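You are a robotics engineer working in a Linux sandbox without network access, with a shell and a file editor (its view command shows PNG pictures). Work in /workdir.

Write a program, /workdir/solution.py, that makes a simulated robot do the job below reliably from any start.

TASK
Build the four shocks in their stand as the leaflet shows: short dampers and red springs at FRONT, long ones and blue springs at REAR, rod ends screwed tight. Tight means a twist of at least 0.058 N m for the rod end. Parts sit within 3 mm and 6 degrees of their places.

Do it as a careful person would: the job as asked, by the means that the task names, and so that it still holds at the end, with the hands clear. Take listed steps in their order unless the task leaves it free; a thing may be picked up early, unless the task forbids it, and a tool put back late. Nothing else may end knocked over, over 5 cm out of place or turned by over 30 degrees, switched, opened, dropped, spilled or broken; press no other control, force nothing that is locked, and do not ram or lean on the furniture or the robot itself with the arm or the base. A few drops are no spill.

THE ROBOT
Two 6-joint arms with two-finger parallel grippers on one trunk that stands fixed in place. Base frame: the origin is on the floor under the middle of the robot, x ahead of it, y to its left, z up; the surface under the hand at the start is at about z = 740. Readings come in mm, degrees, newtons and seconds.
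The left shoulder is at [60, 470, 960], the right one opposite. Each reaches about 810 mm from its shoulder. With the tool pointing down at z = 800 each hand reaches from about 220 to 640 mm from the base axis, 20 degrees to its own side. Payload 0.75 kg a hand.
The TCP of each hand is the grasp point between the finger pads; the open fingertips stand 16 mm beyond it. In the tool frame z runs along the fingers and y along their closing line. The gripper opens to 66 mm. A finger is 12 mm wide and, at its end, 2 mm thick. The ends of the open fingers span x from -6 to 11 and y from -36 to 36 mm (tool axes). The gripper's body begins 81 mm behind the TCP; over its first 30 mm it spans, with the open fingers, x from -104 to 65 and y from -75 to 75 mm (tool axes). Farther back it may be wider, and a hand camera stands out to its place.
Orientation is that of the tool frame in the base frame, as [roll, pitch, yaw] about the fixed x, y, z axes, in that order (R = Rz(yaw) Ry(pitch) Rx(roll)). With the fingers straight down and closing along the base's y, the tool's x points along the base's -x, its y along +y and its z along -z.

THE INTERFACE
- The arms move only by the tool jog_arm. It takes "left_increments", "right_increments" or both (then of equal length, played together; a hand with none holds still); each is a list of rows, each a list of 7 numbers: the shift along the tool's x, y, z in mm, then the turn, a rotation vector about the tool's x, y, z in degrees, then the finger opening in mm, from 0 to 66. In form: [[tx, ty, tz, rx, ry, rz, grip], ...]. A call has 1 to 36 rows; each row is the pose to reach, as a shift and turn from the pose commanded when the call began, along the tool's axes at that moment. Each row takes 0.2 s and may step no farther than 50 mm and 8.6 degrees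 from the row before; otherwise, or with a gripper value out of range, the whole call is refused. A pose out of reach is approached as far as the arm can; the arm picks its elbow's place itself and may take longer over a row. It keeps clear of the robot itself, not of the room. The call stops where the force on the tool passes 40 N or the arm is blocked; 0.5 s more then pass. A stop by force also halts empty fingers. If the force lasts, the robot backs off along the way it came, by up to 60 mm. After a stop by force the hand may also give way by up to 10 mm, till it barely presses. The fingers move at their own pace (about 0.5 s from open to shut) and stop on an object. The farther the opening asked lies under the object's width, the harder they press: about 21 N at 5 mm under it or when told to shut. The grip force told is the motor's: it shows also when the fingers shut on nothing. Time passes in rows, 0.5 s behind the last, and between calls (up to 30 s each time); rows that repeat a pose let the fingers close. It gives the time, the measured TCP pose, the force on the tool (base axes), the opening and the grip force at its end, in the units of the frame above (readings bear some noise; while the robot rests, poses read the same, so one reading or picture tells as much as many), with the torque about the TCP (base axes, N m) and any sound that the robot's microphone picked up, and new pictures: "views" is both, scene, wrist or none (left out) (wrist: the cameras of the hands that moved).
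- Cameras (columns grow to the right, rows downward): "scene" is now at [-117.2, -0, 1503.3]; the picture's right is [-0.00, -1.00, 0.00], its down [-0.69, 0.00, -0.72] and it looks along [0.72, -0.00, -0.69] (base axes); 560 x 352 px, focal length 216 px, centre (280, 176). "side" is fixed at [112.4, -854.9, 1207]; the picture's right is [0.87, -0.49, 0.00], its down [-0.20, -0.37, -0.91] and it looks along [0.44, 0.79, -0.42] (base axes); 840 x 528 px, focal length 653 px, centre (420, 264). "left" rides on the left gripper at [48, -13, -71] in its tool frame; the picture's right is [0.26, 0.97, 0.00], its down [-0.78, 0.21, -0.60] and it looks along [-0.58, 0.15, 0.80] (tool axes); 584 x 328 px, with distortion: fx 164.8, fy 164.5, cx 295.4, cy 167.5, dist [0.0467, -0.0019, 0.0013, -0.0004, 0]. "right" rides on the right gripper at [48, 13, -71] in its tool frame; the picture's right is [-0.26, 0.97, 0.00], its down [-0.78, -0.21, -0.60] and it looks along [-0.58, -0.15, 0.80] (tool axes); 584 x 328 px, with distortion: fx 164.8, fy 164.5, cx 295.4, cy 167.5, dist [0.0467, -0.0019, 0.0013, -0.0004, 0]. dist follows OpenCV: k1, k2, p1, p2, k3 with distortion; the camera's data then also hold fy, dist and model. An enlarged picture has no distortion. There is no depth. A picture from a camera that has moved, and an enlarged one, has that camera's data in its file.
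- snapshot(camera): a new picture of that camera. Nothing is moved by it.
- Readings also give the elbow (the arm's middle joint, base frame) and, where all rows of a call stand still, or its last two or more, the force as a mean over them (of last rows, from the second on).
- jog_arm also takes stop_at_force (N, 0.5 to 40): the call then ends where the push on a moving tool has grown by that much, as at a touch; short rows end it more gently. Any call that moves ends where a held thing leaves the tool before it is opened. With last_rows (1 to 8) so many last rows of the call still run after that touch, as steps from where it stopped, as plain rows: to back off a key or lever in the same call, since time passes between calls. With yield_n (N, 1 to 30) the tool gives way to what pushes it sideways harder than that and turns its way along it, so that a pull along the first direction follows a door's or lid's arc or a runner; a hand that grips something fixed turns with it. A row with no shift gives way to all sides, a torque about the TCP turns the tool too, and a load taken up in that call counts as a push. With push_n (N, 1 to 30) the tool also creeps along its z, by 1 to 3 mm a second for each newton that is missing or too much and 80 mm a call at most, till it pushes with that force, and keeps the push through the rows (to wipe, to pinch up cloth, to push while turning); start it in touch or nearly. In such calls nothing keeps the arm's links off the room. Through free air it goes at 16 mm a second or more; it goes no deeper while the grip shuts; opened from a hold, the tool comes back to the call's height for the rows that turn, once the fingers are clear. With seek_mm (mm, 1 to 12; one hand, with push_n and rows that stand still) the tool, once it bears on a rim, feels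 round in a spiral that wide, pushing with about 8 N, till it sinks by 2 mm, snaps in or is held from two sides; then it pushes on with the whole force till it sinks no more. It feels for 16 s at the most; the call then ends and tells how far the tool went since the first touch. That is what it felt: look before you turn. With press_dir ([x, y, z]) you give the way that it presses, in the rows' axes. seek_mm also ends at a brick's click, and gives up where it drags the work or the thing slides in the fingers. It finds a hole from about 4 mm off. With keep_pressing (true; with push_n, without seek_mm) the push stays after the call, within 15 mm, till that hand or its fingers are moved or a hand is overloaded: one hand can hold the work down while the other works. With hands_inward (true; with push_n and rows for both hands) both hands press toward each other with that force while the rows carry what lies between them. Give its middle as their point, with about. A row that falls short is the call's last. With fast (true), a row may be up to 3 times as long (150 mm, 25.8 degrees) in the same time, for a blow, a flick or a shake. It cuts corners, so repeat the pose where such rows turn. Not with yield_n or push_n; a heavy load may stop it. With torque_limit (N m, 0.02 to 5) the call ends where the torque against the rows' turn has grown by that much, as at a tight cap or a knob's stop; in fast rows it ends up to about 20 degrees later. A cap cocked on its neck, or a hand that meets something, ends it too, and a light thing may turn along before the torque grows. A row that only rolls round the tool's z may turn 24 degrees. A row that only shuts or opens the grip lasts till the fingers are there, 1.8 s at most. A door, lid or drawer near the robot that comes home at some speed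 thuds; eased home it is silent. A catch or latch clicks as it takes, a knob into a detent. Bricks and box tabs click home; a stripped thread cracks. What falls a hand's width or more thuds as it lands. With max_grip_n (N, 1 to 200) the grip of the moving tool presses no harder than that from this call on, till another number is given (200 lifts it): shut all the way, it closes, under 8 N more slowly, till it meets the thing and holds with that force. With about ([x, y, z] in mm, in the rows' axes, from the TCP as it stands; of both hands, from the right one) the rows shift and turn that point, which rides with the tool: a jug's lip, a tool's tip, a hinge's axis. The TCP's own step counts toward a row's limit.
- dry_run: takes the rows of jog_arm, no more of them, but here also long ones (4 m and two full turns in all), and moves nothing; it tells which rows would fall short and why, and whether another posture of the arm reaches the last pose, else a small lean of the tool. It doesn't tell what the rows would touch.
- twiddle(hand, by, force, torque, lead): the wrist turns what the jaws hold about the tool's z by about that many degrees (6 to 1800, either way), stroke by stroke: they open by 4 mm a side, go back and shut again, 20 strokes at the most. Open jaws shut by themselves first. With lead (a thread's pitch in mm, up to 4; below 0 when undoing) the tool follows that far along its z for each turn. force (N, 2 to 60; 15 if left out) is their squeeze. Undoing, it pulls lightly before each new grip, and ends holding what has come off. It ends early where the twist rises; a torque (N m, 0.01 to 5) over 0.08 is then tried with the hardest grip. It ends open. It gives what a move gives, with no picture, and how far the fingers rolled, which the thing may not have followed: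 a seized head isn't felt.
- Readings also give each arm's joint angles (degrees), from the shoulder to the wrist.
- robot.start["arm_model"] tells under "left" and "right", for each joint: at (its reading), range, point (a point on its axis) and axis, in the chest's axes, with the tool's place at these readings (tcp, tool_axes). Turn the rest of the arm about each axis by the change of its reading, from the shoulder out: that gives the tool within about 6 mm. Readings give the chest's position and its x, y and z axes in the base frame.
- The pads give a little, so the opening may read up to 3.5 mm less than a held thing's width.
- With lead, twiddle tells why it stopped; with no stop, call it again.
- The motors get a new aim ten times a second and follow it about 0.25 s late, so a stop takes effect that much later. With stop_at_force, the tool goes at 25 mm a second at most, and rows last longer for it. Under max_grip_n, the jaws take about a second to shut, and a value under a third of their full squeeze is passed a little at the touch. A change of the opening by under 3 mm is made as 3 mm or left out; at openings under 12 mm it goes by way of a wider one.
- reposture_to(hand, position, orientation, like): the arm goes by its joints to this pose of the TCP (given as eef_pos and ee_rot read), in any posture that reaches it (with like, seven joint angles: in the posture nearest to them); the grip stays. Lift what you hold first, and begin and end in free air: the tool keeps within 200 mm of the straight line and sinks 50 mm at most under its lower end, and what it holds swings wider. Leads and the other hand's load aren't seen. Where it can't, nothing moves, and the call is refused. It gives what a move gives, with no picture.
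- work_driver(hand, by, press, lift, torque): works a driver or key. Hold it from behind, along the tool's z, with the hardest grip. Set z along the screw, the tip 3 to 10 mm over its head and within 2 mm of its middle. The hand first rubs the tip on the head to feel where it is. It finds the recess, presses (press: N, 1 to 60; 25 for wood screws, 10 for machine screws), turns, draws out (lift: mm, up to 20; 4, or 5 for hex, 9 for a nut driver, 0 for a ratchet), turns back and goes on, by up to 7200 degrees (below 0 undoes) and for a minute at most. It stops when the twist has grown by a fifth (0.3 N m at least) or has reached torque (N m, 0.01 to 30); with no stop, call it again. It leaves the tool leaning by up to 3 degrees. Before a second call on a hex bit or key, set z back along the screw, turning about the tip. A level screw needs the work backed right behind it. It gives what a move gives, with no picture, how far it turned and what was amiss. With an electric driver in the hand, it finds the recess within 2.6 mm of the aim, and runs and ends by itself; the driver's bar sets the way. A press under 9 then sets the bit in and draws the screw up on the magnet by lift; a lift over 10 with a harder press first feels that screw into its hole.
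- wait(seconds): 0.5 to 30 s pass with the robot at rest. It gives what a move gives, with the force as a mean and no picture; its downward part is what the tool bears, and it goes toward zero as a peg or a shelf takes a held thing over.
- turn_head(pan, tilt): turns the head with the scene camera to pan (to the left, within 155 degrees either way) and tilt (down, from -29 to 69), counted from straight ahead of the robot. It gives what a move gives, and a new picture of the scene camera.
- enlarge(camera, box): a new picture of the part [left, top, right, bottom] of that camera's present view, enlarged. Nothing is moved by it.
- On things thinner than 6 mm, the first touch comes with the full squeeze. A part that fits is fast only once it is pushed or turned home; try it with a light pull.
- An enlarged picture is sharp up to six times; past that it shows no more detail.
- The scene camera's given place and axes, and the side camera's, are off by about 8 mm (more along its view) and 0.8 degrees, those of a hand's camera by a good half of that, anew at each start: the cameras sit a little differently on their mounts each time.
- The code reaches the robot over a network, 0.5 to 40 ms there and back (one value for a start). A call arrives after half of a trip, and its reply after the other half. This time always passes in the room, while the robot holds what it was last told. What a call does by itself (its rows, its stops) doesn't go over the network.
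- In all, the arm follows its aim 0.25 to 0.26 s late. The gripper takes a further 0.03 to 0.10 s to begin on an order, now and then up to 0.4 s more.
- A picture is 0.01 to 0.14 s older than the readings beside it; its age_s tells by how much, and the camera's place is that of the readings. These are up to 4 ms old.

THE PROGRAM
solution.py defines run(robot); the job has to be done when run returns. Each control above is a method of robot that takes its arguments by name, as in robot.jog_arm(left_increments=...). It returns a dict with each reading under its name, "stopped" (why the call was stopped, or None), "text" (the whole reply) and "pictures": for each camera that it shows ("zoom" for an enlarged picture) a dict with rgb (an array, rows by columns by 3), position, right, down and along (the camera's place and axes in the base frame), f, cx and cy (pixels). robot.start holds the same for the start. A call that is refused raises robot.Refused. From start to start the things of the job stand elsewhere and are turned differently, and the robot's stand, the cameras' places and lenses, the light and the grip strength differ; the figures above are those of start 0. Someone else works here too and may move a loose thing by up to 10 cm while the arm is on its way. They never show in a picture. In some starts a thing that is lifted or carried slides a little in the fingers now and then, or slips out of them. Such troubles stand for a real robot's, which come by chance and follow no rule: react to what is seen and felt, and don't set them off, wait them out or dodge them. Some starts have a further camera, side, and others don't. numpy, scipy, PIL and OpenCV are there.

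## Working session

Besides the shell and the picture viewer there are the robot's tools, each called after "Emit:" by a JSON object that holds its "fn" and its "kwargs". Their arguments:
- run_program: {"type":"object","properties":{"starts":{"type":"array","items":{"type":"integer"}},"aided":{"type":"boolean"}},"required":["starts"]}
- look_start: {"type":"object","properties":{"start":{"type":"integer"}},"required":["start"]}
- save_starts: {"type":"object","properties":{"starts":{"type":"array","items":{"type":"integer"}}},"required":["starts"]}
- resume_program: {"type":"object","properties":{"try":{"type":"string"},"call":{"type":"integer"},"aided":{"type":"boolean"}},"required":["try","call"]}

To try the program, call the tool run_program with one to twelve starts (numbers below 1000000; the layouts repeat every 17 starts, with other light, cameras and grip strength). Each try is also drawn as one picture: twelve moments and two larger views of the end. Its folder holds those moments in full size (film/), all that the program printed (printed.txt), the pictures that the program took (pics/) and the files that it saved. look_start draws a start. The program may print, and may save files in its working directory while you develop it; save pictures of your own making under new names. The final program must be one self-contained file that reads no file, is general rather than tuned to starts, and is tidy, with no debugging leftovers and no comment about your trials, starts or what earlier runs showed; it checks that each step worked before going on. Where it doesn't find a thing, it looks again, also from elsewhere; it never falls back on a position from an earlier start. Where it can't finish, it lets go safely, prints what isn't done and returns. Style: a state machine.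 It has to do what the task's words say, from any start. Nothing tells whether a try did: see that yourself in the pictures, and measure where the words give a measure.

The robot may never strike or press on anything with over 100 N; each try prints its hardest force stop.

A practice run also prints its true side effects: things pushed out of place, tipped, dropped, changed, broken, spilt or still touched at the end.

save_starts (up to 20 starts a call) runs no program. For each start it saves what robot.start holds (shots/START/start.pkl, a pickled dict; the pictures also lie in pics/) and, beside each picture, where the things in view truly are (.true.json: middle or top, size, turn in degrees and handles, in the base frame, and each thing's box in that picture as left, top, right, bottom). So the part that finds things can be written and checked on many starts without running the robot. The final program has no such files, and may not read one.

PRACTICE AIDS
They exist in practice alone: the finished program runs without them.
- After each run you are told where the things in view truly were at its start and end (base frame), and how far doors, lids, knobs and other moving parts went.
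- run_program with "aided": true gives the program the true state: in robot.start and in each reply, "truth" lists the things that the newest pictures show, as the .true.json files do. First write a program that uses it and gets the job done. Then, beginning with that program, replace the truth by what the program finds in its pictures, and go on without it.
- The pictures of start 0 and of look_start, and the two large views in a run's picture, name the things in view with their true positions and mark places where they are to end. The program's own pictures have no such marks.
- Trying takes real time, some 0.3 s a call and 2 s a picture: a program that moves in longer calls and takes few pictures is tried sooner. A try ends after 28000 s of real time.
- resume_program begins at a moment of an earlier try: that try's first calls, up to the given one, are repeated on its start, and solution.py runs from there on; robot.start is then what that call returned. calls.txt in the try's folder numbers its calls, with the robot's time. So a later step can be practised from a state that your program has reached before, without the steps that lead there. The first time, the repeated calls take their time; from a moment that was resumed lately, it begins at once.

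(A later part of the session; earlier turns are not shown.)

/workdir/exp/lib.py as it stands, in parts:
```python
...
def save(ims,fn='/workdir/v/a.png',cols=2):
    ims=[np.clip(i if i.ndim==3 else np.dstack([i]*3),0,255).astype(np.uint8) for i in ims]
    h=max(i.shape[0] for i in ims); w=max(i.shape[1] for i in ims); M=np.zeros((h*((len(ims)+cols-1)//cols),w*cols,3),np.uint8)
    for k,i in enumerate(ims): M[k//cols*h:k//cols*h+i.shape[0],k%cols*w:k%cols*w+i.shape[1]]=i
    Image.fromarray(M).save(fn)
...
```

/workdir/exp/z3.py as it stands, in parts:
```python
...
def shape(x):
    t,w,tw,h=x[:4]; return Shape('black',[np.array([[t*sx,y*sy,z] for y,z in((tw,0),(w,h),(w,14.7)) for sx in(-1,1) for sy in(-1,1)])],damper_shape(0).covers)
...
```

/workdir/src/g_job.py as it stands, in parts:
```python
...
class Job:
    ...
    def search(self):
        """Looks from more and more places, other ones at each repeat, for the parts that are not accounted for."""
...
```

```bash
cd /workdir; cat src/e_bench.py src/d_sight.py
```

```text
# ---------------------------------------------------------------- what stands where

CELL = 2.5
CELLS = stack(np.arange(190, 860, CELL)[:, None], np.arange(-660, 660, CELL), 0)


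def chart(views, points, picture):
    """What picture(view) shows at these points in each view; nan where they are hidden."""
    layers = []
    for view in views:
        uv = view.project(points)
        layers.append(np.where(view.inside(uv) & (sample(view.blocked, uv) < 0.5), sample(picture(view), uv), np.nan))
    return np.array(layers)


def shown(views, height, colour):
    """The cells over which some view shows that colour."""
    return (chart(views, CELLS + height * Z, lambda view: view.colour(colour)) > 0.5).any(0)


def morph(mask, operation, radius):
    size = 2 * int(radius / CELL) + 1
    disc = cv2.getStructuringElement(cv2.MORPH_ELLIPSE, (size, size))
    return cv2.morphologyEx(np.pad(mask, size).astype(np.uint8), operation, disc)[size:-size, size:-size] > 0


def blobs(mask, least_area, cells=CELLS):
    """The cells of each connected patch of at least that many square mm."""
    count, labels, stats, _ = cv2.connectedComponentsWithStats(mask.astype(np.uint8))
    return [cells[labels == k] for k in range(1, count) if stats[k, cv2.CC_STAT_AREA] * CELL ** 2 >= least_area]


def bare(views, part):
    """Whether some view shows the mat or a board through the part's place."""
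    heights = part.middle + part.height * np.linspace(-0.15, 0.15 + 0.25 * (part.kind == "rod end"), 5)
    for view in views:
        points = np.array([part.at(h) + spread(3.1, 1.5, view.R.T[:2]) for h in heights])
        ground = np.max([chart([view], points, lambda view: view.colour(name)) for name in ("mat", "wood")], 0)
        own = chart([view], points, lambda view: evidence(view, part.shape, part.p))
        if part.radius * view.scale(part.p) > 3 and ground.mean() > 0.75 and own.mean() < 0.05:
            return True
    return False


class Bench:
    """The stand with the parts mounted in each slot, the loose parts, and what else is in the way."""

    def __init__(self):
        self.stand = self.table = None
        self.boards, self.leaflet, self.deck, self.loose = {}, [], [], []
        self.shocks = [[] for _ in SLOT_PLACES]
        self.tight = [False] * len(SLOT_PLACES)

    def slot(self, index):
        p, R = self.stand
        return p + SLOT_PLACES[index] * R[:, 1]

    def mounted(self):
        return [part for shock in self.shocks for part in shock]

    def due(self, index, kind, long=None):
        """A part of that kind at its final place in that slot."""
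        long = index >= 2 if long is None else long
        height = {"damper": 0, "spring": 34, "cup": 88, "rod end": 101.8}[kind] + 16 * long * (kind in KINDS[2:])
        return Part(kind, long, self.slot(index) + (height - TAB) * Z, self.stand[1])

    def wanting(self, part):
        """The slots that still lack a part of that sort."""
        return [index for index, shock in enumerate(self.shocks)
                if len(shock) <= KINDS.index(part.kind) and str(self.due(index, part.kind)) == str(part)]

    def parked(self, index):
        """The loose damper that waits in that slot, if any."""
        return next((part for part in self.loose if part.kind == "damper" and norm((part.p - self.slot(index))[:2]) < 6), None)

    def vacant(self):
        return [index for index, shock in enumerate(self.shocks) if not shock and not self.parked(index)]

    def stand_slabs(self):
        if self.stand is None:
            return []
        p, R = self.stand
        return [Slab(p, atan2(R[1, 0], R[0, 0]), (23, half), top) for half, top in ((121, STAND_TOP), (143, 8))]

    def obstacles(self, *left_out, more=()):
        parts = [part for part in self.loose + self.mounted() if part not in left_out] + list(more)
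        boards = list(self.boards.values())
        pegs = [peg for board in boards for peg in board.pegs()
                if not any(part.upright() and norm((part.p - peg)[:2]) < 6 for part in self.loose)]
        slabs = self.stand_slabs() + boards + self.leaflet + self.deck
        return Obstacles([post for part in parts for post in part.posts()], slabs, pegs)

    def missing(self):
        """One part of each sort that is short, and how many are."""
        names = [str(part) for part in self.loose + self.mounted()]
        sorts = [(Part(kind, long), 2) for kind in KINDS[:2] for long in (False, True)] + [(Part(kind), 4) for kind in KINDS[2:]]
        return [(part, count - names.count(str(part))) for part, count in sorts if names.count(str(part)) < count]

    def lacking(self):
        return sum(count for _, count in self.missing())

    def find_stand(self, views):
        found = []
        for cells in blobs(shown(views, STAND_TOP, "red"), 400):
            shifts, p = spread(8, 2.0), cells.mean(0) + [0, -56, STAND_TOP]
            for R in rot_z(np.array([0.0, -4, 4])):
                scores = sum(match(views, shape, p, R, shifts) for shape in STAND) / len(STAND)
                found.append((scores.max(), p + shifts[scores.argmax()], R))
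        score, p, R = max(found, key=lambda item: item[0], default=(0, None, None))
        if score > 0.5:
            self.stand = fit(views, STAND, p, R, [3, 3, 0.2, 0.02, 0.02, 3])[:2]

    def find_table(self, views):
        """Finds the leaflet, by the long straight edge at which the mat ends, and the mat's free extent."""
        layers = chart(views, CELLS, lambda view: view.colour("mat"))
        share = ((np.nansum(layers, 0) + 0.03) / (np.isfinite(layers).sum(0) + 0.1)).astype(np.float32)
        found = []
        for yaw in np.arange(-25.0, 26.0):
            places = stack(np.arange(590, 850, CELL)[:, None], np.arange(-500, 500, CELL), 0) @ rot_z(yaw).T
            mat = sample(share, (places - CELLS[0, 0])[..., 1::-1] / CELL)
            score = ndimage.uniform_filter1d(mat[:-16] - mat[3:-13] - 0.2 * mat[16:], int(430 / CELL), axis=1)
            row, column = np.unravel_index(score.argmax(), score.shape)
            found.append((score.max(), Slab(places[row, column] + 94 * heading(yaw), yaw, (92, 222), 300, 0.3)))
        self.leaflet = [max(found, key=lambda item: item[0])[1]]
        table = morph(morph(morph((layers > 0.5).any(0), cv2.MORPH_OPEN, 8), cv2.MORPH_CLOSE, 70), cv2.MORPH_ERODE, 15)
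        self.table = table & ~np.any([slab.aside(CELLS) < 3 for slab in self.stand_slabs() + self.leaflet], 0)

    def find_boards(self, views):
        """Finds the dampers' rack and the rod ends' peg board."""
        wood = shown(views, 1, "wood") & shown(views, BOARD_TOP - 1, "wood") & self.table
        wood &= ~shown(views, 0, "mat") & ~shown(views, BOARD_TOP - 1, "mat")
        for cells in blobs(morph(morph(wood, cv2.MORPH_OPEN, 3), cv2.MORPH_CLOSE, 16), 4000):
            middle, size, yaw = cv2.minAreaRect(cells[:, :2].astype(np.float32))
            yaw, size = (yaw, size) if size[0] < size[1] else (yaw + 90, size[::-1])
            top = RACK_TOP if size[0] + size[1] > 235 else BOARD_TOP
            if size[1] > 155:
                self.boards[top] = Slab(np.r_[middle, 0], wrap(yaw, 180), np.array(size) / 2 + 1, top)

    def floor(self, points):
        """The height of the mat or board under these points."""
        return np.max([0 * points[..., 0]] + [top * (board.aside(points) < 0) for top, board in self.boards.items()], 0)

    def gone(self, views):
        return [part for part in self.loose + self.mounted() if bare(views, part)]

    def forget(self, parts):
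        self.loose = [part for part in self.loose if part not in parts]
        for index, shock in enumerate(self.shocks):
            while any(part in parts for part in shock):
                shock.pop()
                self.tight[index] = False

    def forget_loose(self):
        self.loose = [part for part in self.loose if any(part is self.parked(index) for index in range(4))]

    def proposals(self, views, sort):
        """Resting poses in which a part of that sort would explain a patch of its colour, each with its score."""
        floor, small = self.floor(CELLS), sort.height < 30
        for order, (height, attitudes) in enumerate(sort.rests()):
            points = CELLS + (floor + height)[..., None] * Z
            layers = chart(views, points, lambda view: cv2.blur(view.colour(sort.shape.colour), (5, 5)))
            agreed = ((layers > 0.3).sum(0) > (layers <= 0.3).sum(0)) & self.table
            if sort.kind == "damper" and order == 0:
                rack = self.boards.get(RACK_TOP)
                agreed &= rack is not None and (floor == RACK_TOP) & (np.abs((CELLS - rack.middle) @ heading(rack.yaw)) < 12)
            for cells in blobs(morph(agreed, cv2.MORPH_CLOSE, 3), 12 if small else 150, points):
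                middle = cells.mean(0)
                poses = [(middle - sort.middle * R[:, 2], R) for R in attitudes]
                score, p, R = search(views, sort.shape, poses[::1 + small], cells[::len(cells) // 150 + 1] - middle)
                if score > 0.3:
                    turns = np.arange(-15.0, 16.0, 15 if small else 3) if len(attitudes) > 1 else np.zeros(1)
                    poses = [(p + sort.middle * (R - other)[:, 2], other) for other in rot_z(turns) @ R]
                    shape = sort.shape if small else sort.moved(p, R).detail()
                    score, p, R = search(views, shape, poses, spread(2.6 if small or not order else 7.5, 1.2))
                    yield score - 0.03 * (order > 0), sort.moved(p, R)

    def refine(self, views, part, reach):
        """Fits a resting part to the views, in the ways that it may rest; returns the match and the share that fits."""
        middle, rests, small = part.at(part.middle), part.rests(), part.height < 30
        poses = [part.moved(part.p, R) for R in rests[0][1] @ part.R] if part.upright() else []
        if small or not part.upright():
            ground = np.r_[middle[:2], self.floor(middle)]
            poses += [part.resting(ground + height * Z, R) for height, attitudes in rests[not small:] for R in attitudes
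                      if small or angle(R[:, 2], part.R[:, 2]) < 50]
        rolls = np.arange(0, 180, 12.0) if part.kind == "damper" and not part.upright() else [0.0]
        turn = 0.1 if part.upright() and part.kind in KINDS[:2] else 15
        part.p, part.R, *quality = locate(views, part.detail(), [(pose.p, pose.R) for pose in poses], spread(reach, 1.0),
                                          [2, 2, 0.5, 0.05, 0.05, turn], part.middle, rolls)
        return quality

    def find_mounted(self, views):
        """Adds the missing parts that these views show at their places in the stand."""
        for index, shock in enumerate(self.shocks):
            if len(shock) < len(KINDS) and not self.parked(index):
                due = [self.due(index, KINDS[len(shock)], long) for long in ([None] if shock else [False, True])]
                score, part = max(((match(views, part.shape, part.p, part.R)[0], part) for part in due), key=lambda item: item[0])
                if score > 0.55 and any(str(sort) == str(part) for sort, _ in self.missing()) and not bare(views, part):
                    (shock if index in self.wanting(part) else self.loose).append(part)

    def find_parts(self, views, least):
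        """Adds the missing parts that match these views at least that well; returns whether there were any."""
        before = len(self.loose)
        outlines = [slab.corners() for slab in self.stand_slabs()]
        outlines += [piece for part in self.loose + self.mounted() for piece in part.hull()]
        views = [view.masked(outlines, 1.5) for view in views]
        low = [view.masked([slab.corners() for slab in self.leaflet]) for view in views]
        found = [item for sort, _ in self.missing() for item in self.proposals(low if sort.height < 30 else views, sort)]
        for score, part in sorted(found, key=lambda item: -item[0] - 0.1 * (item[1].kind == "damper")):
            wanted = any(str(sort) == str(part) for sort, _ in self.missing())
            apart = all(part.distance(other) > -6 for other in self.loose)
            if wanted and apart and score > least and match(views, part.shape, part.p, part.R)[0] > least - 0.08:
                self.refine(views, part, 2.0)
                if part.kind == "damper" and part.upright():
                    part.R = rot_z(self.boards[RACK_TOP].yaw)
                self.loose.append(part)
                views = [view.masked(part.hull(), 0.5) for view in views]
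        return len(self.loose) > before
# ---------------------------------------------------------------- fitting shapes to pictures

def evidence(view, shape, point):
    """Where the picture has the shape's colour; a spring's coils are closed into one patch."""
    colour = view.colour(shape.colour)
    if shape.solid:
        return colour
    reach = 7.0 * view.scale(point)
    key = shape.colour, round(np.log(reach) * 4)
    if key not in view.maps:
        pad = int(reach) + 2
        away = cv2.distanceTransform(np.pad(colour < 128, pad, constant_values=True).astype(np.uint8), cv2.DIST_L2, 5)
        depth = cv2.distanceTransform((away < reach).astype(np.uint8), cv2.DIST_L2, 5)[pad:-pad, pad:-pad]
        view.maps[key] = cv2.GaussianBlur(as_bytes(ramp(depth - reach, -1.0, 1.0)), (0, 0), 1.0)
    return view.maps[key]


def outline(view, shape, p, R, spacing=0.8):
    """Points of the shape (in its own frame) that make its outline in the view, and the outward normals."""
    hulls, from_below = [], shape.creased and (view.p - p) @ R[:, 2] < 7
    for points in shape.pieces[::-1 if from_below else 1] + shape.covers:
        uv = view.project(points @ R.T + p)
        order = cv2.convexHull(uv.astype(np.float32), returnPoints=False)[:, 0]
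        along = np.roll(uv[order], -1, 0) - uv[order]
        hulls.append((points[order], uv[order], unit(along[:, ::-1] * [1, -1]), norm(along)))
    found, scale = [], view.scale(p)
    for k, (points, uv, normals, lengths) in enumerate(hulls[:len(shape.pieces)]):
        ends = np.cumsum(lengths)
        at = np.arange(0, ends[-1], max(spacing * scale, ends[-1] / 150))
        edge = np.searchsorted(ends, at, "right")
        share = ((ends[edge] - at) / lengths[edge])[:, None]
        spots = share * points[edge] + (1 - share) * np.roll(points, -1, 0)[edge]
        beyond = view.project(spots @ R.T + p) + 0.3 * scale * normals[edge]
        free = np.ones(len(at), bool)
        for _, corners, outward, _ in hulls[:k] + ([] if shape.creased else hulls[k + 1:]):
            free &= (beyond @ outward.T - dot(corners, outward)).max(1) > 0
        found.append((spots[free], normals[edge][free]))
    return [np.concatenate(column) for column in zip(*found)]


def match(views, shape, p, R, shifts=np.zeros((1, 3))):
    """For each shift of the pose: how far the shape's colour, or any contrast, ends at its outline (1 at best)."""
    hits, count, whole = 0.0, 0.0, 5
    for view in views:
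        if not view.inside(view.project(p), -60 * view.scale(p)):
            continue
        points, normals = outline(view, shape, p, R, spacing=1.6)
        step = ((1.2 if shape.colour else 0.5) * view.scale(p) + 1.0) * normals
        uv = view.project(points @ R.T + p + shifts[:, None])
        seen = view.inside(uv + step) * (1 - sample(view.blocked, uv + step)) * (1 - sample(view.blocked, uv - step))
        if shape.colour:
            inner, outer = (sample(evidence(view, shape, p), uv + side) for side in (-step, step))
            edge = inner * (1 - (0.4 if shape.creased else 0.8) * outer)
        else:
            across, along = (norm(np.log((sample(view.smooth(), uv + side) + 8) / (sample(view.smooth(), uv - side) + 8)))
                             for side in (step, step[:, ::-1] * [-1, 1]))
            edge = ramp(across - 1.5 * along, 0.01, 0.12)
        hits = hits + (seen * edge).sum(1)
        count, whole = count + seen.sum(1), max(whole, len(points))
    return np.zeros(len(shifts)) + hits / np.maximum(count, views[0].demand * whole * min(len(views), 2))


def spread(radius, step, axes=(X, Y)):
    """Shifts that fill a disc."""
    ticks = step * np.arange(-int(radius / step), int(radius / step) + 1)
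    shifts = np.stack(np.meshgrid(ticks, ticks), -1).reshape(-1, 2)
    return shifts[norm(shifts) <= radius] @ np.array(axes)


def search(views, shape, poses, shifts):
    """The best of these poses under the best of these shifts, as (score, p, R)."""
    best = (-1.0, None, None)
    for p, R in poses:
        scores = match(views, shape, p, R, shifts)
        if scores.max() > best[0]:
            best = scores.max(), p + shifts[scores.argmax()], R
    return best


def edges(view, shape, p, R, reach):
    """The outline's points in view, their normals, and where along these the picture has the shape's edge."""
    points, normals = outline(view, shape, p, R)
    scale = view.scale(p)
    uv = view.project(points @ R.T + p)
    side = int(max(0.35 * scale, 2))
    span = int(max(reach * scale, 2))
    band = uv[:, None] + normals[:, None] * np.arange(-span - side, span + side + 1)[:, None]
    near = slice(span, span + 2 * side + 1)
    seen = view.inside(band[:, near]).all(1) & (sample(view.blocked, band[:, near]).max(1) < 0.5)
    points, normals, uv, band = points[seen], normals[seen], uv[seen], band[seen]
    if not seen.any():
        return points, normals, np.zeros(0), np.zeros(0)
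    colour = sample(evidence(view, shape, p), band) if shape.colour else np.ones(band.shape[:2])
    values = np.sqrt(sample(view.rgb, band) / view.mat[1]) if shape.solid else colour[..., None]
    slope = norm(ndimage.gaussian_filter1d(values, max(1.0, 0.08 * scale), axis=1, order=1, mode="nearest"))
    usable = view.inside(band, 2) * (1 - sample(view.blocked, band))
    inner, outer = colour[:, :-2 * side], colour[:, 2 * side:]
    strength = (slope * usable)[:, side:-side] * inner * (1 - (0.4 if shape.creased else 0.9) * outer)
    strength *= 1 - 0.4 * np.linspace(-1, 1, 2 * span + 1) ** 2
    peak, rows = strength[:, 1:-1].argmax(1) + 1, np.arange(len(points))
    before, top, after = (slope[rows, peak + side + k] for k in (-1, 0, 1))
    fine = np.clip(0.5 * (before - after) / np.minimum(before - 2 * top + after, -1e-6), -1, 1)
    quality = np.minimum(strength[rows, peak] / 0.012, 1) ** 2
    return points, normals, dot(uv, normals) + peak - span + fine, quality


def fit(views, shapes, p, R, doubt, pivot=None, frame=np.eye(3), start=None, reaches=(2.5, 1.5, 0.8, 0.5)):
    """Refines a pose by the shapes' edges in the views; returns it and the share of the outline that fits.

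    doubt holds the standard errors of the given pose: shifts along the frame's axes and turns round the pivot.
    """
    pivot, doubt = p if pivot is None else pivot, np.array(doubt, float)

    def posed(x):
        turn = rot(frame @ x[3:])
        return pivot + turn @ (p - pivot) + frame @ x[:3], turn @ R

    x, share = np.zeros(6), 0.0
    if start is not None:
        x[3:] = rotvec(start[1] @ R.T) @ frame
        x[:3] = (start[0] - posed(x)[0]) @ frame
    for reach in reaches:
        found = [(view, shape, *edges(view, shape, *posed(x), reach)) for view in views for shape in shapes]
        quality = np.concatenate([item[-1] for item in found])
        if len(quality) < 10:
            return *posed(x), 0.0

        def misfit(x):
            now_p, now_R = posed(x)
            return np.concatenate([(seen - dot(view.project(points @ now_R.T + now_p), normals)) / view.scale(p)
                                   for view, _, points, normals, seen, _ in found])

        noise = np.concatenate([np.full(len(points), shape.roughness + 0.5 / view.scale(p)) for view, shape, points, *_ in found])
        for step in range(4):
            error = misfit(x)
            slope = np.array([error - misfit(x + 0.01 * e) for e in np.eye(6)]).T / 0.01
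            weight = quality / (2 * noise) ** 2 / (1 + (error / np.maximum(reach * 0.6 ** step, 1.5 * noise)) ** 2) ** 2
            x = x + np.linalg.solve(slope.T @ (slope * weight[:, None]) + np.diag(doubt ** -2),
                                    slope.T @ (weight * error) - x / doubt ** 2)
        share = ((np.abs(misfit(x)) < 0.15 + 1.5 * noise) & (quality > 0.3)).mean()
    return *posed(x), share


def locate(views, shape, poses, shifts, doubt, pivot, yaws=(0.0,)):
    """Searches round each pose and fits the likeliest finds, turning them round that height of their axis.

    Returns the best as (p, R, match, share of the outline that fits).
    """
    finds = sorted((search(views, shape, [pose], shifts) for pose in poses), key=lambda find: -find[0])[:5]
    fits = [fit(views, [shape], p, R @ rot_z(yaw), doubt, p + pivot * R[:, 2]) for _, p, R in finds for yaw in yaws]
    return max(((p, R, match(views, shape, p, R)[0], share) for p, R, share in fits), key=lambda find: find[2] + 2 * find[3])
```

```bash
cd /workdir; ls runs/089_start165/pics | sed -n 30,60p | tr '\n' ' '; python3 - <<'E'
from PIL import Image
import glob
fs=sorted(glob.glob('runs/089_start165/pics/0[0-6]*_left.png'))[:6]
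fs+= ['runs/089_start165/pics/005_right.png','runs/089_start165/pics/000_scene.png']
W=Image.new('RGB',(584*2,328*4))
for i,f in enumerate(fs): W.paste(Image.open(f).convert('RGB'),((i%2)*584,(i//2)*328))
W.save('v/a.png'); print(fs)
E
```

```text
034_left.png 037_left.json 037_left.png 041_left.json 041_left.png 044_left.json 044_left.png 046_left.json 046_left.png 049_left.json 049_left.png 052_left.json 052_left.png 054_left.json 054_left.png 057_left.json 057_left.png 059_left.json 059_left.png 067_right.json 067_right.png 069_right.json 069_right.png 073_right.json 073_right.png 076_right.json 076_right.png 078_right.json 078_right.png 081_right.json 081_right.png ['runs/089_start165/pics/000_left.png', 'runs/089_start165/pics/034_left.png', 'runs/089_start165/pics/037_left.png', 'runs/089_start165/pics/041_left.png', 'runs/089_start165/pics/044_left.png', 'runs/089_start165/pics/046_left.png', 'runs/089_start165/pics/005_right.png', 'runs/089_start165/pics/000_scene.png']
```

View /workdir/v/a.png

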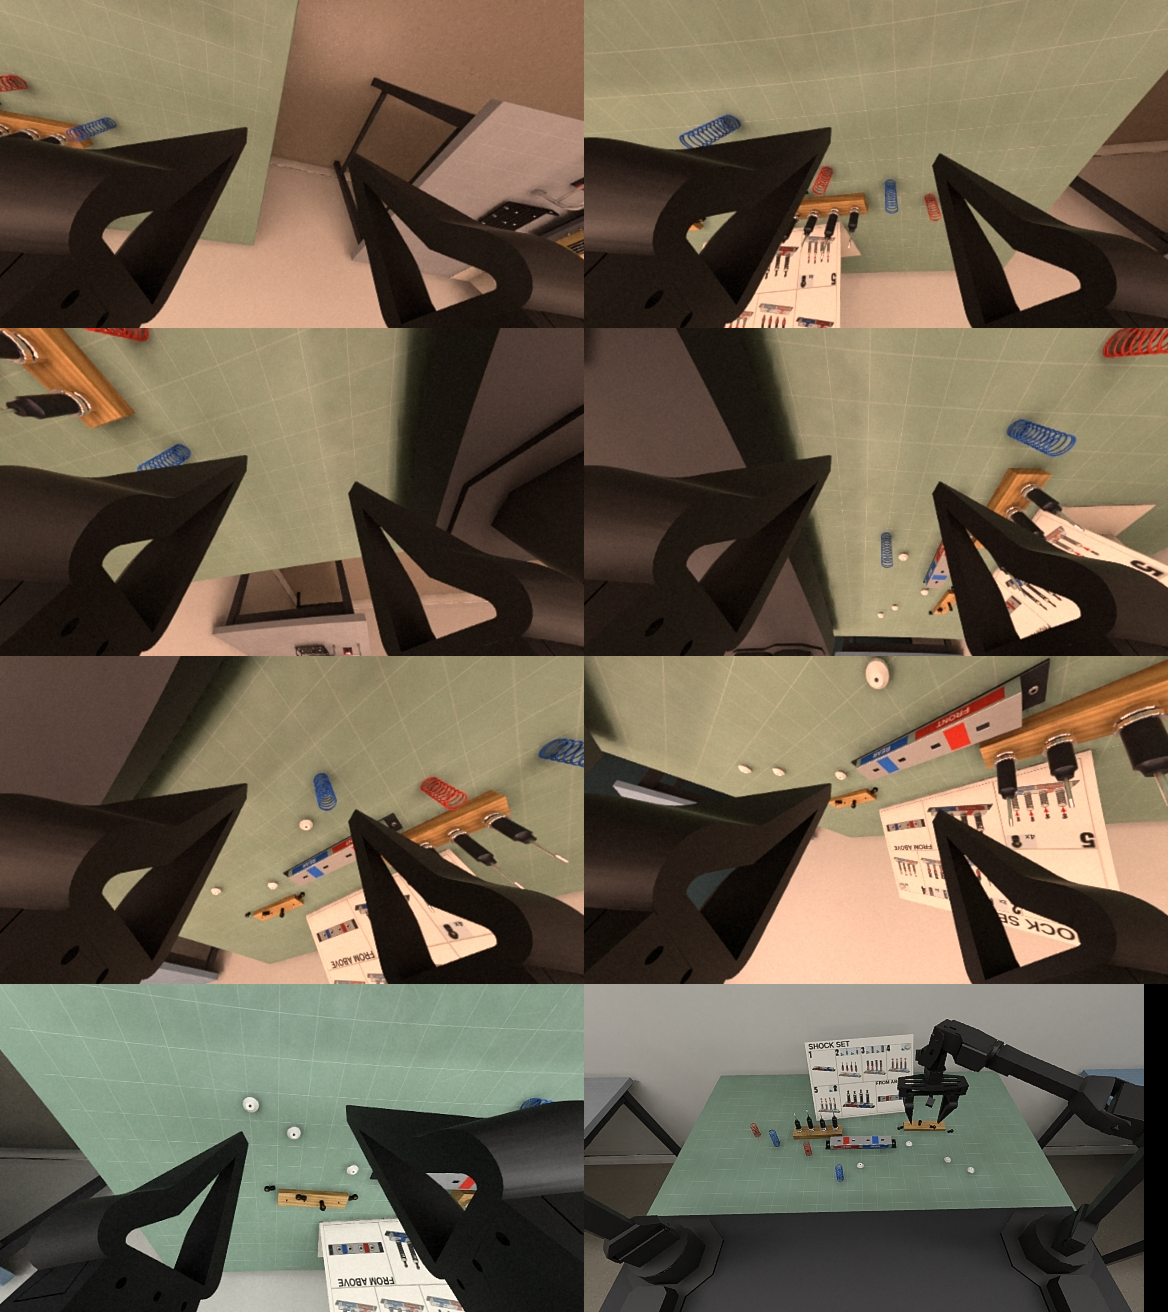

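```bash
cd /workdir; grep -n "mat" src/c_arm.py | head -20; cat > exp/cast.py <<'E'
import glob, re, numpy as np, cv2
from PIL import Image
def chroma(rgb):
    logs = np.log(np.maximum(rgb, 0) + 6); return logs[..., ::2] - logs[..., 1:2]
seen={}
for d in sorted(glob.glob('runs/*_start*')):
    s=int(re.search(r'start(\d+)',d).group(1))
    for side in ('left','right'):
        fs=sorted(glob.glob(d+'/pics/*_%s.png'%side))
        if len(fs)<4 or (s,side) in seen: continue
        im=np.array(Image.open(fs[1]).convert('RGB')).astype(np.float32)
        if im.shape[1]!=584: continue
        patch=im[10:70,200:380].reshape(-1,3)
        seen[s,side]=np.median(patch,0)
rows=[(k,v,chroma(v)) for k,v in seen.items()]
rows.sort(key=lambda r:r[2][0]-r[2][1])
print(len(rows))
for r in rows[:8]+rows[-10:]: print(r[0],r[1],r[2].round(2))
t=np.array([r[2] for r in rows]); print('sum',np.percentile(t.sum(1),[0,2,50,98,100]).round(2),'diff',np.percentile(t[:,0]-t[:,1],[0,2,16,50,84,98,100]).round(2))
print('g',np.percentile([r[1][1] for r in rows],[0,2,50,98,100]))
E
python3 exp/cast.py
```

```text
8:    """One arm: its kinematics, their calibration, and moves that allow for the joints' friction.
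47:    # --- kinematics as the motors read them
77:    # --- calibrated kinematics
138:        seen_R = Rotation.from_euler("xyz", reply[self.side + "_ee_rot"], degrees=True).as_matrix()
150:    def placed(self, picture, mat=None):
152:        view = View(picture, mat)
182:        return self.placed(self.robot.enlarge(camera=self.side, box=box)["pictures"]["zoom"], wide.mat).lit_like(wide)
215:                         right=R[:, 0], down=R[:, 1], along=R[:, 2]), wide.mat)
278:                                          orientation=Rotation.from_matrix(R).as_euler("xyz", degrees=True).tolist()))
228
(159, 'right') [100. 133. 129.] [-0.27 -0.03]
(91, 'right') [106. 141. 131.] [-0.27 -0.07]
(60, 'left') [123. 157. 150.] [-0.23 -0.04]
(89, 'right') [ 80. 101.  93.] [-0.22 -0.08]
(138, 'left') [162. 192. 187.] [-0.16 -0.03]
(119, 'right') [118. 147. 136.] [-0.21 -0.07]
(63, 'left') [131. 162. 150.] [-0.2  -0.07]
(63, 'right') [118. 147. 135.] [-0.21 -0.08]
(143, 'right') [137. 153. 123.] [-0.11 -0.21]
(133, 'right') [146. 162. 131.] [-0.1 -0.2]
(163, 'left') [143. 157. 128.] [-0.09 -0.2 ]
(15, 'right') [138. 153. 123.] [-0.1  -0.21]
(163, 'right') [145. 160. 129.] [-0.09 -0.21]
(96, 'left') [128. 139. 113.] [-0.08 -0.2 ]
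(70, 'right') [140. 150. 122.] [-0.07 -0.2 ]
(111, 'right') [174. 184. 150.] [-0.05 -0.2 ]
(45, 'left') [147. 158. 126.] [-0.07 -0.22]
(165, 'left') [153. 141. 108.] [ 0.08 -0.25]
sum [-0.35 -0.33 -0.27 -0.21 -0.18] diff [-0.24 -0.14 -0.09 -0.02  0.05  0.12  0.33]
g [ 63. 121. 150. 196. 215.]
```

```bash
cd /workdir; sed -n 283,302p src/g_job.py; head -c 7000 runs/089_start167/notes.txt | cut -c1-220; grep -i -E 'damper' runs/089_start167/printed.txt | head -10
```

```text
        """Goes over the part, measures it and comes down to it."""
        hop, bench = self.hop, self.bench
        arm, part, waist, opening = hop.arm, hop.part, hop.waist(), hop.opening()
        (p, R), access, expected = hop.grasp_pose(), self.planner().access(hop), part.R
        hover = (np.concatenate(part.hull())[:, 2].max() - part.at(waist)[2] + 24) * Z
        steeply = part.upright() and part.height > 50 and leaning(R) > 30
        self.park(self.other(arm))
        if steeply:
            steep = attitude(azimuth(R), 25)
            self.travel(arm, p + arm.lengths[2] * (steep - R)[:, 2] * [1, 1, 0], steep, opening)
        else:
            self.travel(arm, p, R, opening)
            arm.move(p + hover, R)
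        if not self.sight(arm, part):
            bench.forget_loose()
            raise Trouble(f"the {part} is not where it was")
        (planned_p, planned_R), (p, R) = (p, R), hop.grasp_pose()
        if norm(p - planned_p) > 8 or norm(rotvec(part.R @ expected.T)) > 14:
            self.failed.append((part.at(part.middle), planned_R))
            return self.choose
calibrated 10 (1.2,0.5,0.2,-3.5,-0.4,-0.2) (0.2,2.3,1.4)
calibrated 10 (0.5,-0.1,-0.0,-1.5,-2.4,-0.6) (-8.3,0.7,1.6)
gone []
gone []
gone ['short damper', 'long damper']
gone []
gone []
search 10 [('long damper', 1)]
  parts c(441,-2,7) c(368,30,7) c(614,-118,7) c(405,-243,6) d(617,188,61) S(349,175,36) e(535,-190,25) e(512,-271,25) e_(536,-237,18) s(405,234,28) e_(592,-396,4) s(541,407,29) d(611,319,60) D(608,271,68) S(528,207,37)
HOP 1 e_(535,-231) RP4+0 98/-10>45/-10(430,-129)_ c53 @217
sight 0.89 0.95 (-0.1,0.5,-0.2) (-0.0,-0.0,3.0)
reach 0.85
grip 10.0
carried 10.0
wide -1.00
laid 0.55
open 45.9
gone ['rod end']
gone []
gone []
gone []
gone []
search 10 [('long damper', 1), ('rod end', 1)]
  parts c(441,-2,7) c(368,30,7) c(614,-118,7) c(405,-243,6) d(617,188,61) S(349,175,36) e(512,-271,25) s(405,234,28) e_(592,-396,4) s(541,407,29) d(611,319,60) D(608,271,68) S(528,207,37) e_(425,-136,4)
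HOP 2 D(608,271) L -86/45>-83/45#2 c10 @419
sight 0.87 0.78 (0.6,-1.0,-0.2) (0.0,-0.0,0.0)
reach 0.61
grip 18.1
carried 18.1
watch 7.5 200.0 7.8 0.00
 guide 0.95 (-0.1,0.1,0.0)
 guide 0.95 (0.0,0.0,-0.0)
gauge 0.94 0.84 (1.3,0.5,1.0) (0.3,-0.7,4.1)
wide -0.17
depth 13.7 37:(-1.1,-0.4,0.1)(1.8,-0.5,-13.7)
open 42.2
check 0.89 0.86 (-0.4,-0.5,-0.2) (0.1,0.3,0.0)
HOP 3 d(611,319) L -18/25>-15/25#0 c1 @473
sight 0.85 0.83 (0.7,-0.2,-0.2) (0.0,0.0,-0.0)
reach 0.75
grip 18.1
carried 18.1
watch 75.0 200.0 7.6 0.00
 guide 0.97 (-0.1,-0.4,0.2)
 guide 0.96 (0.1,0.1,0.1)
gauge 0.63 0.90 (0.4,0.3,1.7) (0.2,-0.4,-1.9)
wide -0.90
depth 14.0 21:(0.3,0.0,1.6)(1.9,0.3,-14.0)
open 42.2
check 0.93 0.82 (-0.5,-0.7,-0.5) (-1.0,1.1,-0.0)
HOP 4 d(617,188) L -18/35>-15/35#1 c3 @525
sight 0.26 0.20 (-3.8,-10.4,0.0) (0.0,0.0,-0.0)
TROUBLE pick the short damper is not where it was
gone []
gone []
gone []
gone []
gone []
search 10 [('long damper', 1), ('rod end', 1)]
  parts c(441,-2,7) c(614,-118,7) c(368,30,7) c(405,-243,7) e(510,-270,25) S(349,175,36) d(617,188,61) e_(425,-136,4) s(405,234,28) s(541,407,29) e_(592,-395,4) S(528,207,37)
HOP 5 d(617,188) L -3/40>0/40#1 c11 @701
sight 0.36 0.25 (0.1,-12.9,-0.0) (0.0,-0.0,-0.0)
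TROUBLE pick the short damper is not where it was
gone []
gone []
gone []
gone []
gone []
search 10 [('long damper', 1), ('rod end', 1)]
  parts c(441,-2,7) c(368,30,7) c(614,-118,7) c(405,-243,6) e(510,-270,26) S(349,175,36) d(618,189,61) e_(425,-136,4) s(405,234,28) S(528,207,37) s(541,407,30) e_(592,-396,4)
HOP 6 d(618,189) L -86/40>-83/40#1 c21 @877
sight 0.30 0.26 (-13.3,-0.4,0.1) (0.0,0.0,-0.0)
TROUBLE pick the short damper is not where it was
gone []
gone []
gone []
gone []
gone []
search 10 [('long damper', 1), ('rod end', 1)]
  parts c(441,-2,7) c(614,-118,7) c(368,30,7) c(405,-243,6) e(510,-271,25) d(618,189,61) S(349,175,36) e_(425,-136,4) s(405,234,28) S(528,207,37) e_(592,-396,4) s(541,407,29)
HOP 7 d(618,189) L -18/35>-15/35#1 c22 @1053
sight 0.26 0.21 (-4.2,-10.5,-0.1) (0.0,-0.0,-0.0)
TROUBLE pick the short damper is not where it was
gone []
gone []
gone []
gone []
gone []
search 10 [('long damper', 1), ('rod end', 1)]
  parts c(441,-2,7) c(614,-118,7) c(368,30,7) c(405,-243,6) e(511,-271,25) S(349,175,36) d(617,189,61) e_(425,-136,4) s(405,234,28) e_(592,-396,4) s(541,407,29) S(528,207,37)
HOP 8 d(617,189) L 177/-45>180/-45#1 c29 @1229
sight 0.35 0.33 (-4.3,-4.3,-0.0) (-0.0,-0.0,-0.0)
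TROUBLE pick the short damper is not where it was
gone []
gone []
gone []
gone []
gone []
search 10 [('long damper', 1), ('rod end', 1)]
  parts c(441,-2,7) c(614,-118,7) c(368,30,7) c(405,-243,6) e(511,-271,25) S(349,175,36) d(617,188,61) e_(425,-136,4) s(405,234,28) S(528,207,37) e_(592,-396,4) s(541,408,29)
HOP 9 d(617,188) L 4/40>7/40#1 c30 @1409
sight 0.56 0.49 (-4.7,-11.6,0.2) (-0.0,0.0,0.0)
HOP 10 d(612,177) L 4/55>7/55#1 c29 @1412
sight 0.82 0.59 (-1.1,0.2,0.6) (-0.0,0.0,-0.0)
reach 0.55
grip 17.0
carried 17.0
watch 67.5 260.0 13.8 0.00
 guide 0.98 (0.5,-0.1,0.1)
 guide 0.93 (0.1,0.1,-0.0)
gauge 0.84 0.80 (-7.4,-1.8,0.1) (-0.8,-0.2,7.6)
 guide 1.0 (0.7,-0.2,0.1)
 guide 0.96 (0.1,0.1,-0.0)
gauge 0.86 0.76 (-0.0,-0.2,-0.0) (0.0,0.7,3.0)
wide 0.02
depth 13.5 23:(-1.3,0.2,-0.8)(1.7,1.0,-13.5)
open 42.2
check 0.91 0.65 (-0.1,0.3,11.6) (0.7,1.0,0.0)
HOP 11 d(505,28) L -8/40>-8/40#1 c3 @1471
sight 0.84 0.82 (1.1,-0.7,-0.2) (0.0,0.0,-0.0)
reach 0.67
grip 18.1
carried 18.1
watch 67.5 260.0 10.8 0.00
 guide 0.97 (0.4,-0.1,0.4)
 guide 0.89 (0.2,0.0,-0.0)
gauge 0.80 0.74 (0.6,-0.5,-10.3) (-0.4,-1.5,-0.7)
wide -2.8
wide 1.7
depth 14.2 21:(0.8,0.4,2.4)(0.8,0.1,-14.2)
open 42.2
check 0.85 0.81 (-0.3,0.0,11.7) (-0.3,1.8,0.0)
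HOP 12 d(505,28) L -8/40>-8/40#1 c3 @1524
sight 0.84 0.82 (1.2,-0.3,-0.2) (0.0,0.0,0.0)
reach 0.54
grip 18.1
carried 18.1
watch 67.5 260.0 10.8 0.00
 guide 0.99 (0.4,-0.1,0.3)
 guide 0.89 (0.1,-0.0,0.0)
gauge 0.81 0.76 (-0.2,-1.1,-10.2) (-1.2,-0.5,-0.8)
wide -0.37
depth 13.6 21:(-0.1,0.3,1.9)(1.3,-0.2,-13.6)
open 42.2
check 0.84 0.81 (-0.5,-0.1,11.7) (-0.4,1.8,-0.0)
HOP 13 d(505,28) L -8/40>-8/40#1 c3 @1579
sight 0.84 0.83 (1.0,-0.2,-0.2) (-0.0,0.0,-0.0)
reach 0.55
grip 18.1
carried 18.1
watch 67.5 260.0 10.8 0.00
 guide 0.91 (0.4,-0.1,0.3)
 guide 0.86 (0.1,0.0,0.0)
gauge 0.80 0.74 (-0.1,-0.7,-10.5) (-0.8,-0.5,0.9)
wide -0.38
depth 13.5 21:(0.5,-0.5,2.0)(0.9,-0.0,-13.5)
open 42.2
check 0.84 0.73 (-0.5,0.1,11.8) (-0.2,2.0,0.0)
HOP 14 d(505,28) L -8/40>-8/40#1 c3 @1632
sight 0.84 0.83 (1.2,-0.2,-0.3) (0.0,0.0,0.0)
reach 1.5
grip 18.1
carried 18.1
watch 67.5 260.0 10.8 0.00
 guide 0.99 (0.3,-0.1,0.0)
 guide 0.90 (0.2,-0.0,0.0)
gauge 0.87 0.78 (0.5,0.5,-10.3) (0.5,-0.6,1.7)
wide 0.38
depth 13.9 20:(-0.1,1.0,2.1)(1.1,0.8,-13.9)
open 42.2
check 0.83 0.74 (-0.2,-0.1,11.7) (0.1,1.8,0.0)
HOP 15 d(505,28) L -8/40>-8/40#1 c3 @1685
sight 0.84 0.81 (1.3,-0.4,-0.3) (0.0,0.0,-0.0)
reach 0.76
grip 18.1
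carried 18.1
watch 67.5 260.0 10.8 0.00
 guide 1.0 (0.2,-0.1,0.2)
 guide 0.89 (0.2,0.0,0.0)
gauge 0.85 0.75 (0.5,0.5,-9.8) (0.4,-0.5,-0.2)
wide -0.53
depth 13.8 20:(0.5,0.2,2.2)(0.1,0.6,-13.8)
open 42.2
check 0.83 0.79 (-0.8,0.0,11.8) (-0.0,1.7,-0.0)
HOP 16 d(504,28) L -8/40>-8/40#1 c3 @1736
sight 0.85 0.83 (1.1,-0.4,-0.3) (0.0,0.0,-0.0)
reach 0.52
grip 18.1
carried 18.1
watch 67.5 260.0 10.8 0.00
 guide 0.99 (0.4,-0.1,0.3)
 guide 0.91 (0.1,-0.1,0.0)
gauge 0.81 0.71 (0.9,-0.6,-9.6) (-0.5,-0.9,0.4)
wide 1.1
depth 13.4 21:(-0.5,-0.8,1.7)(1.6,0.2,-13.4)
open 42.2
check 0.83 0.76 (-0.2,-0.1,11.7) (-0.1,1.9,0.0)
HOP 17 d(505,28) L -8/40>-8/40#1 c3 @1790
sight 0.84 0.83 (1.1,-0.2,-0.3) (0.0,0.0,0.0)
reach 3.3
grip 18.1
carried 18.1
watch 67.5 260.0 10.7 0.00
 guide 0.92 (0.2,0.0,0.0)
 guide 0.88 (0.2,0.0,0.0)
gauge 0.83 0.83 (-0.2,1.7,-10.3) (1.2,-0.2,-2.5)
wide 0.60
depth 14.1 22:(0.8,-0.7,2.4)(0.7,1.0,-14.1)
open 42.2
check 0.85 0.80 (-0.6,-0.0,11.7) (-0.5,1.9,-0.0)
HOP 18 d(504,28) L -8/40>-8/40#1 c3 @1846
sight 0.84 0.83 (1.1,-0.2,-0.2) (-0.0,0.0,0.0)
reach 2.0
grip 18.1
carried 18.1
watch 67.5 260.0 10.7 0.00
 guide 0.94 (0.2,0.0,0.1)
 guide 0.88 (0.2,0.2,0.0)
gauge 0.84 0.81 (-0.0,0.7,-10.8) 
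Trouble in pick: the short damper is not where it was.
Trouble in pick: the short damper is not where it was.
Trouble in pick: the short damper is not where it was.
Trouble in pick: the short damper is not where it was.
Trouble in pick: the short damper is not where it was.
Trouble in place: the short damper does not show between the fingers.
Trouble in place: the short damper does not go home.
Not done: shock 2 from the front lacks its damper, spring, cup, rod end.
Not done: shock 4 from the front lacks its damper, spring, cup, rod end.
hops 91 calls 6340 2820 s cpu 377 mem 485 ['pick the short damper is not where it was', 'pick the short damper is not where it was', 'pick the short damper is not where it was', 'pick the short damper is not where it was', 'pick the short damper is not where it was', 'place the short damper does not show between the fingers'] [] []
```

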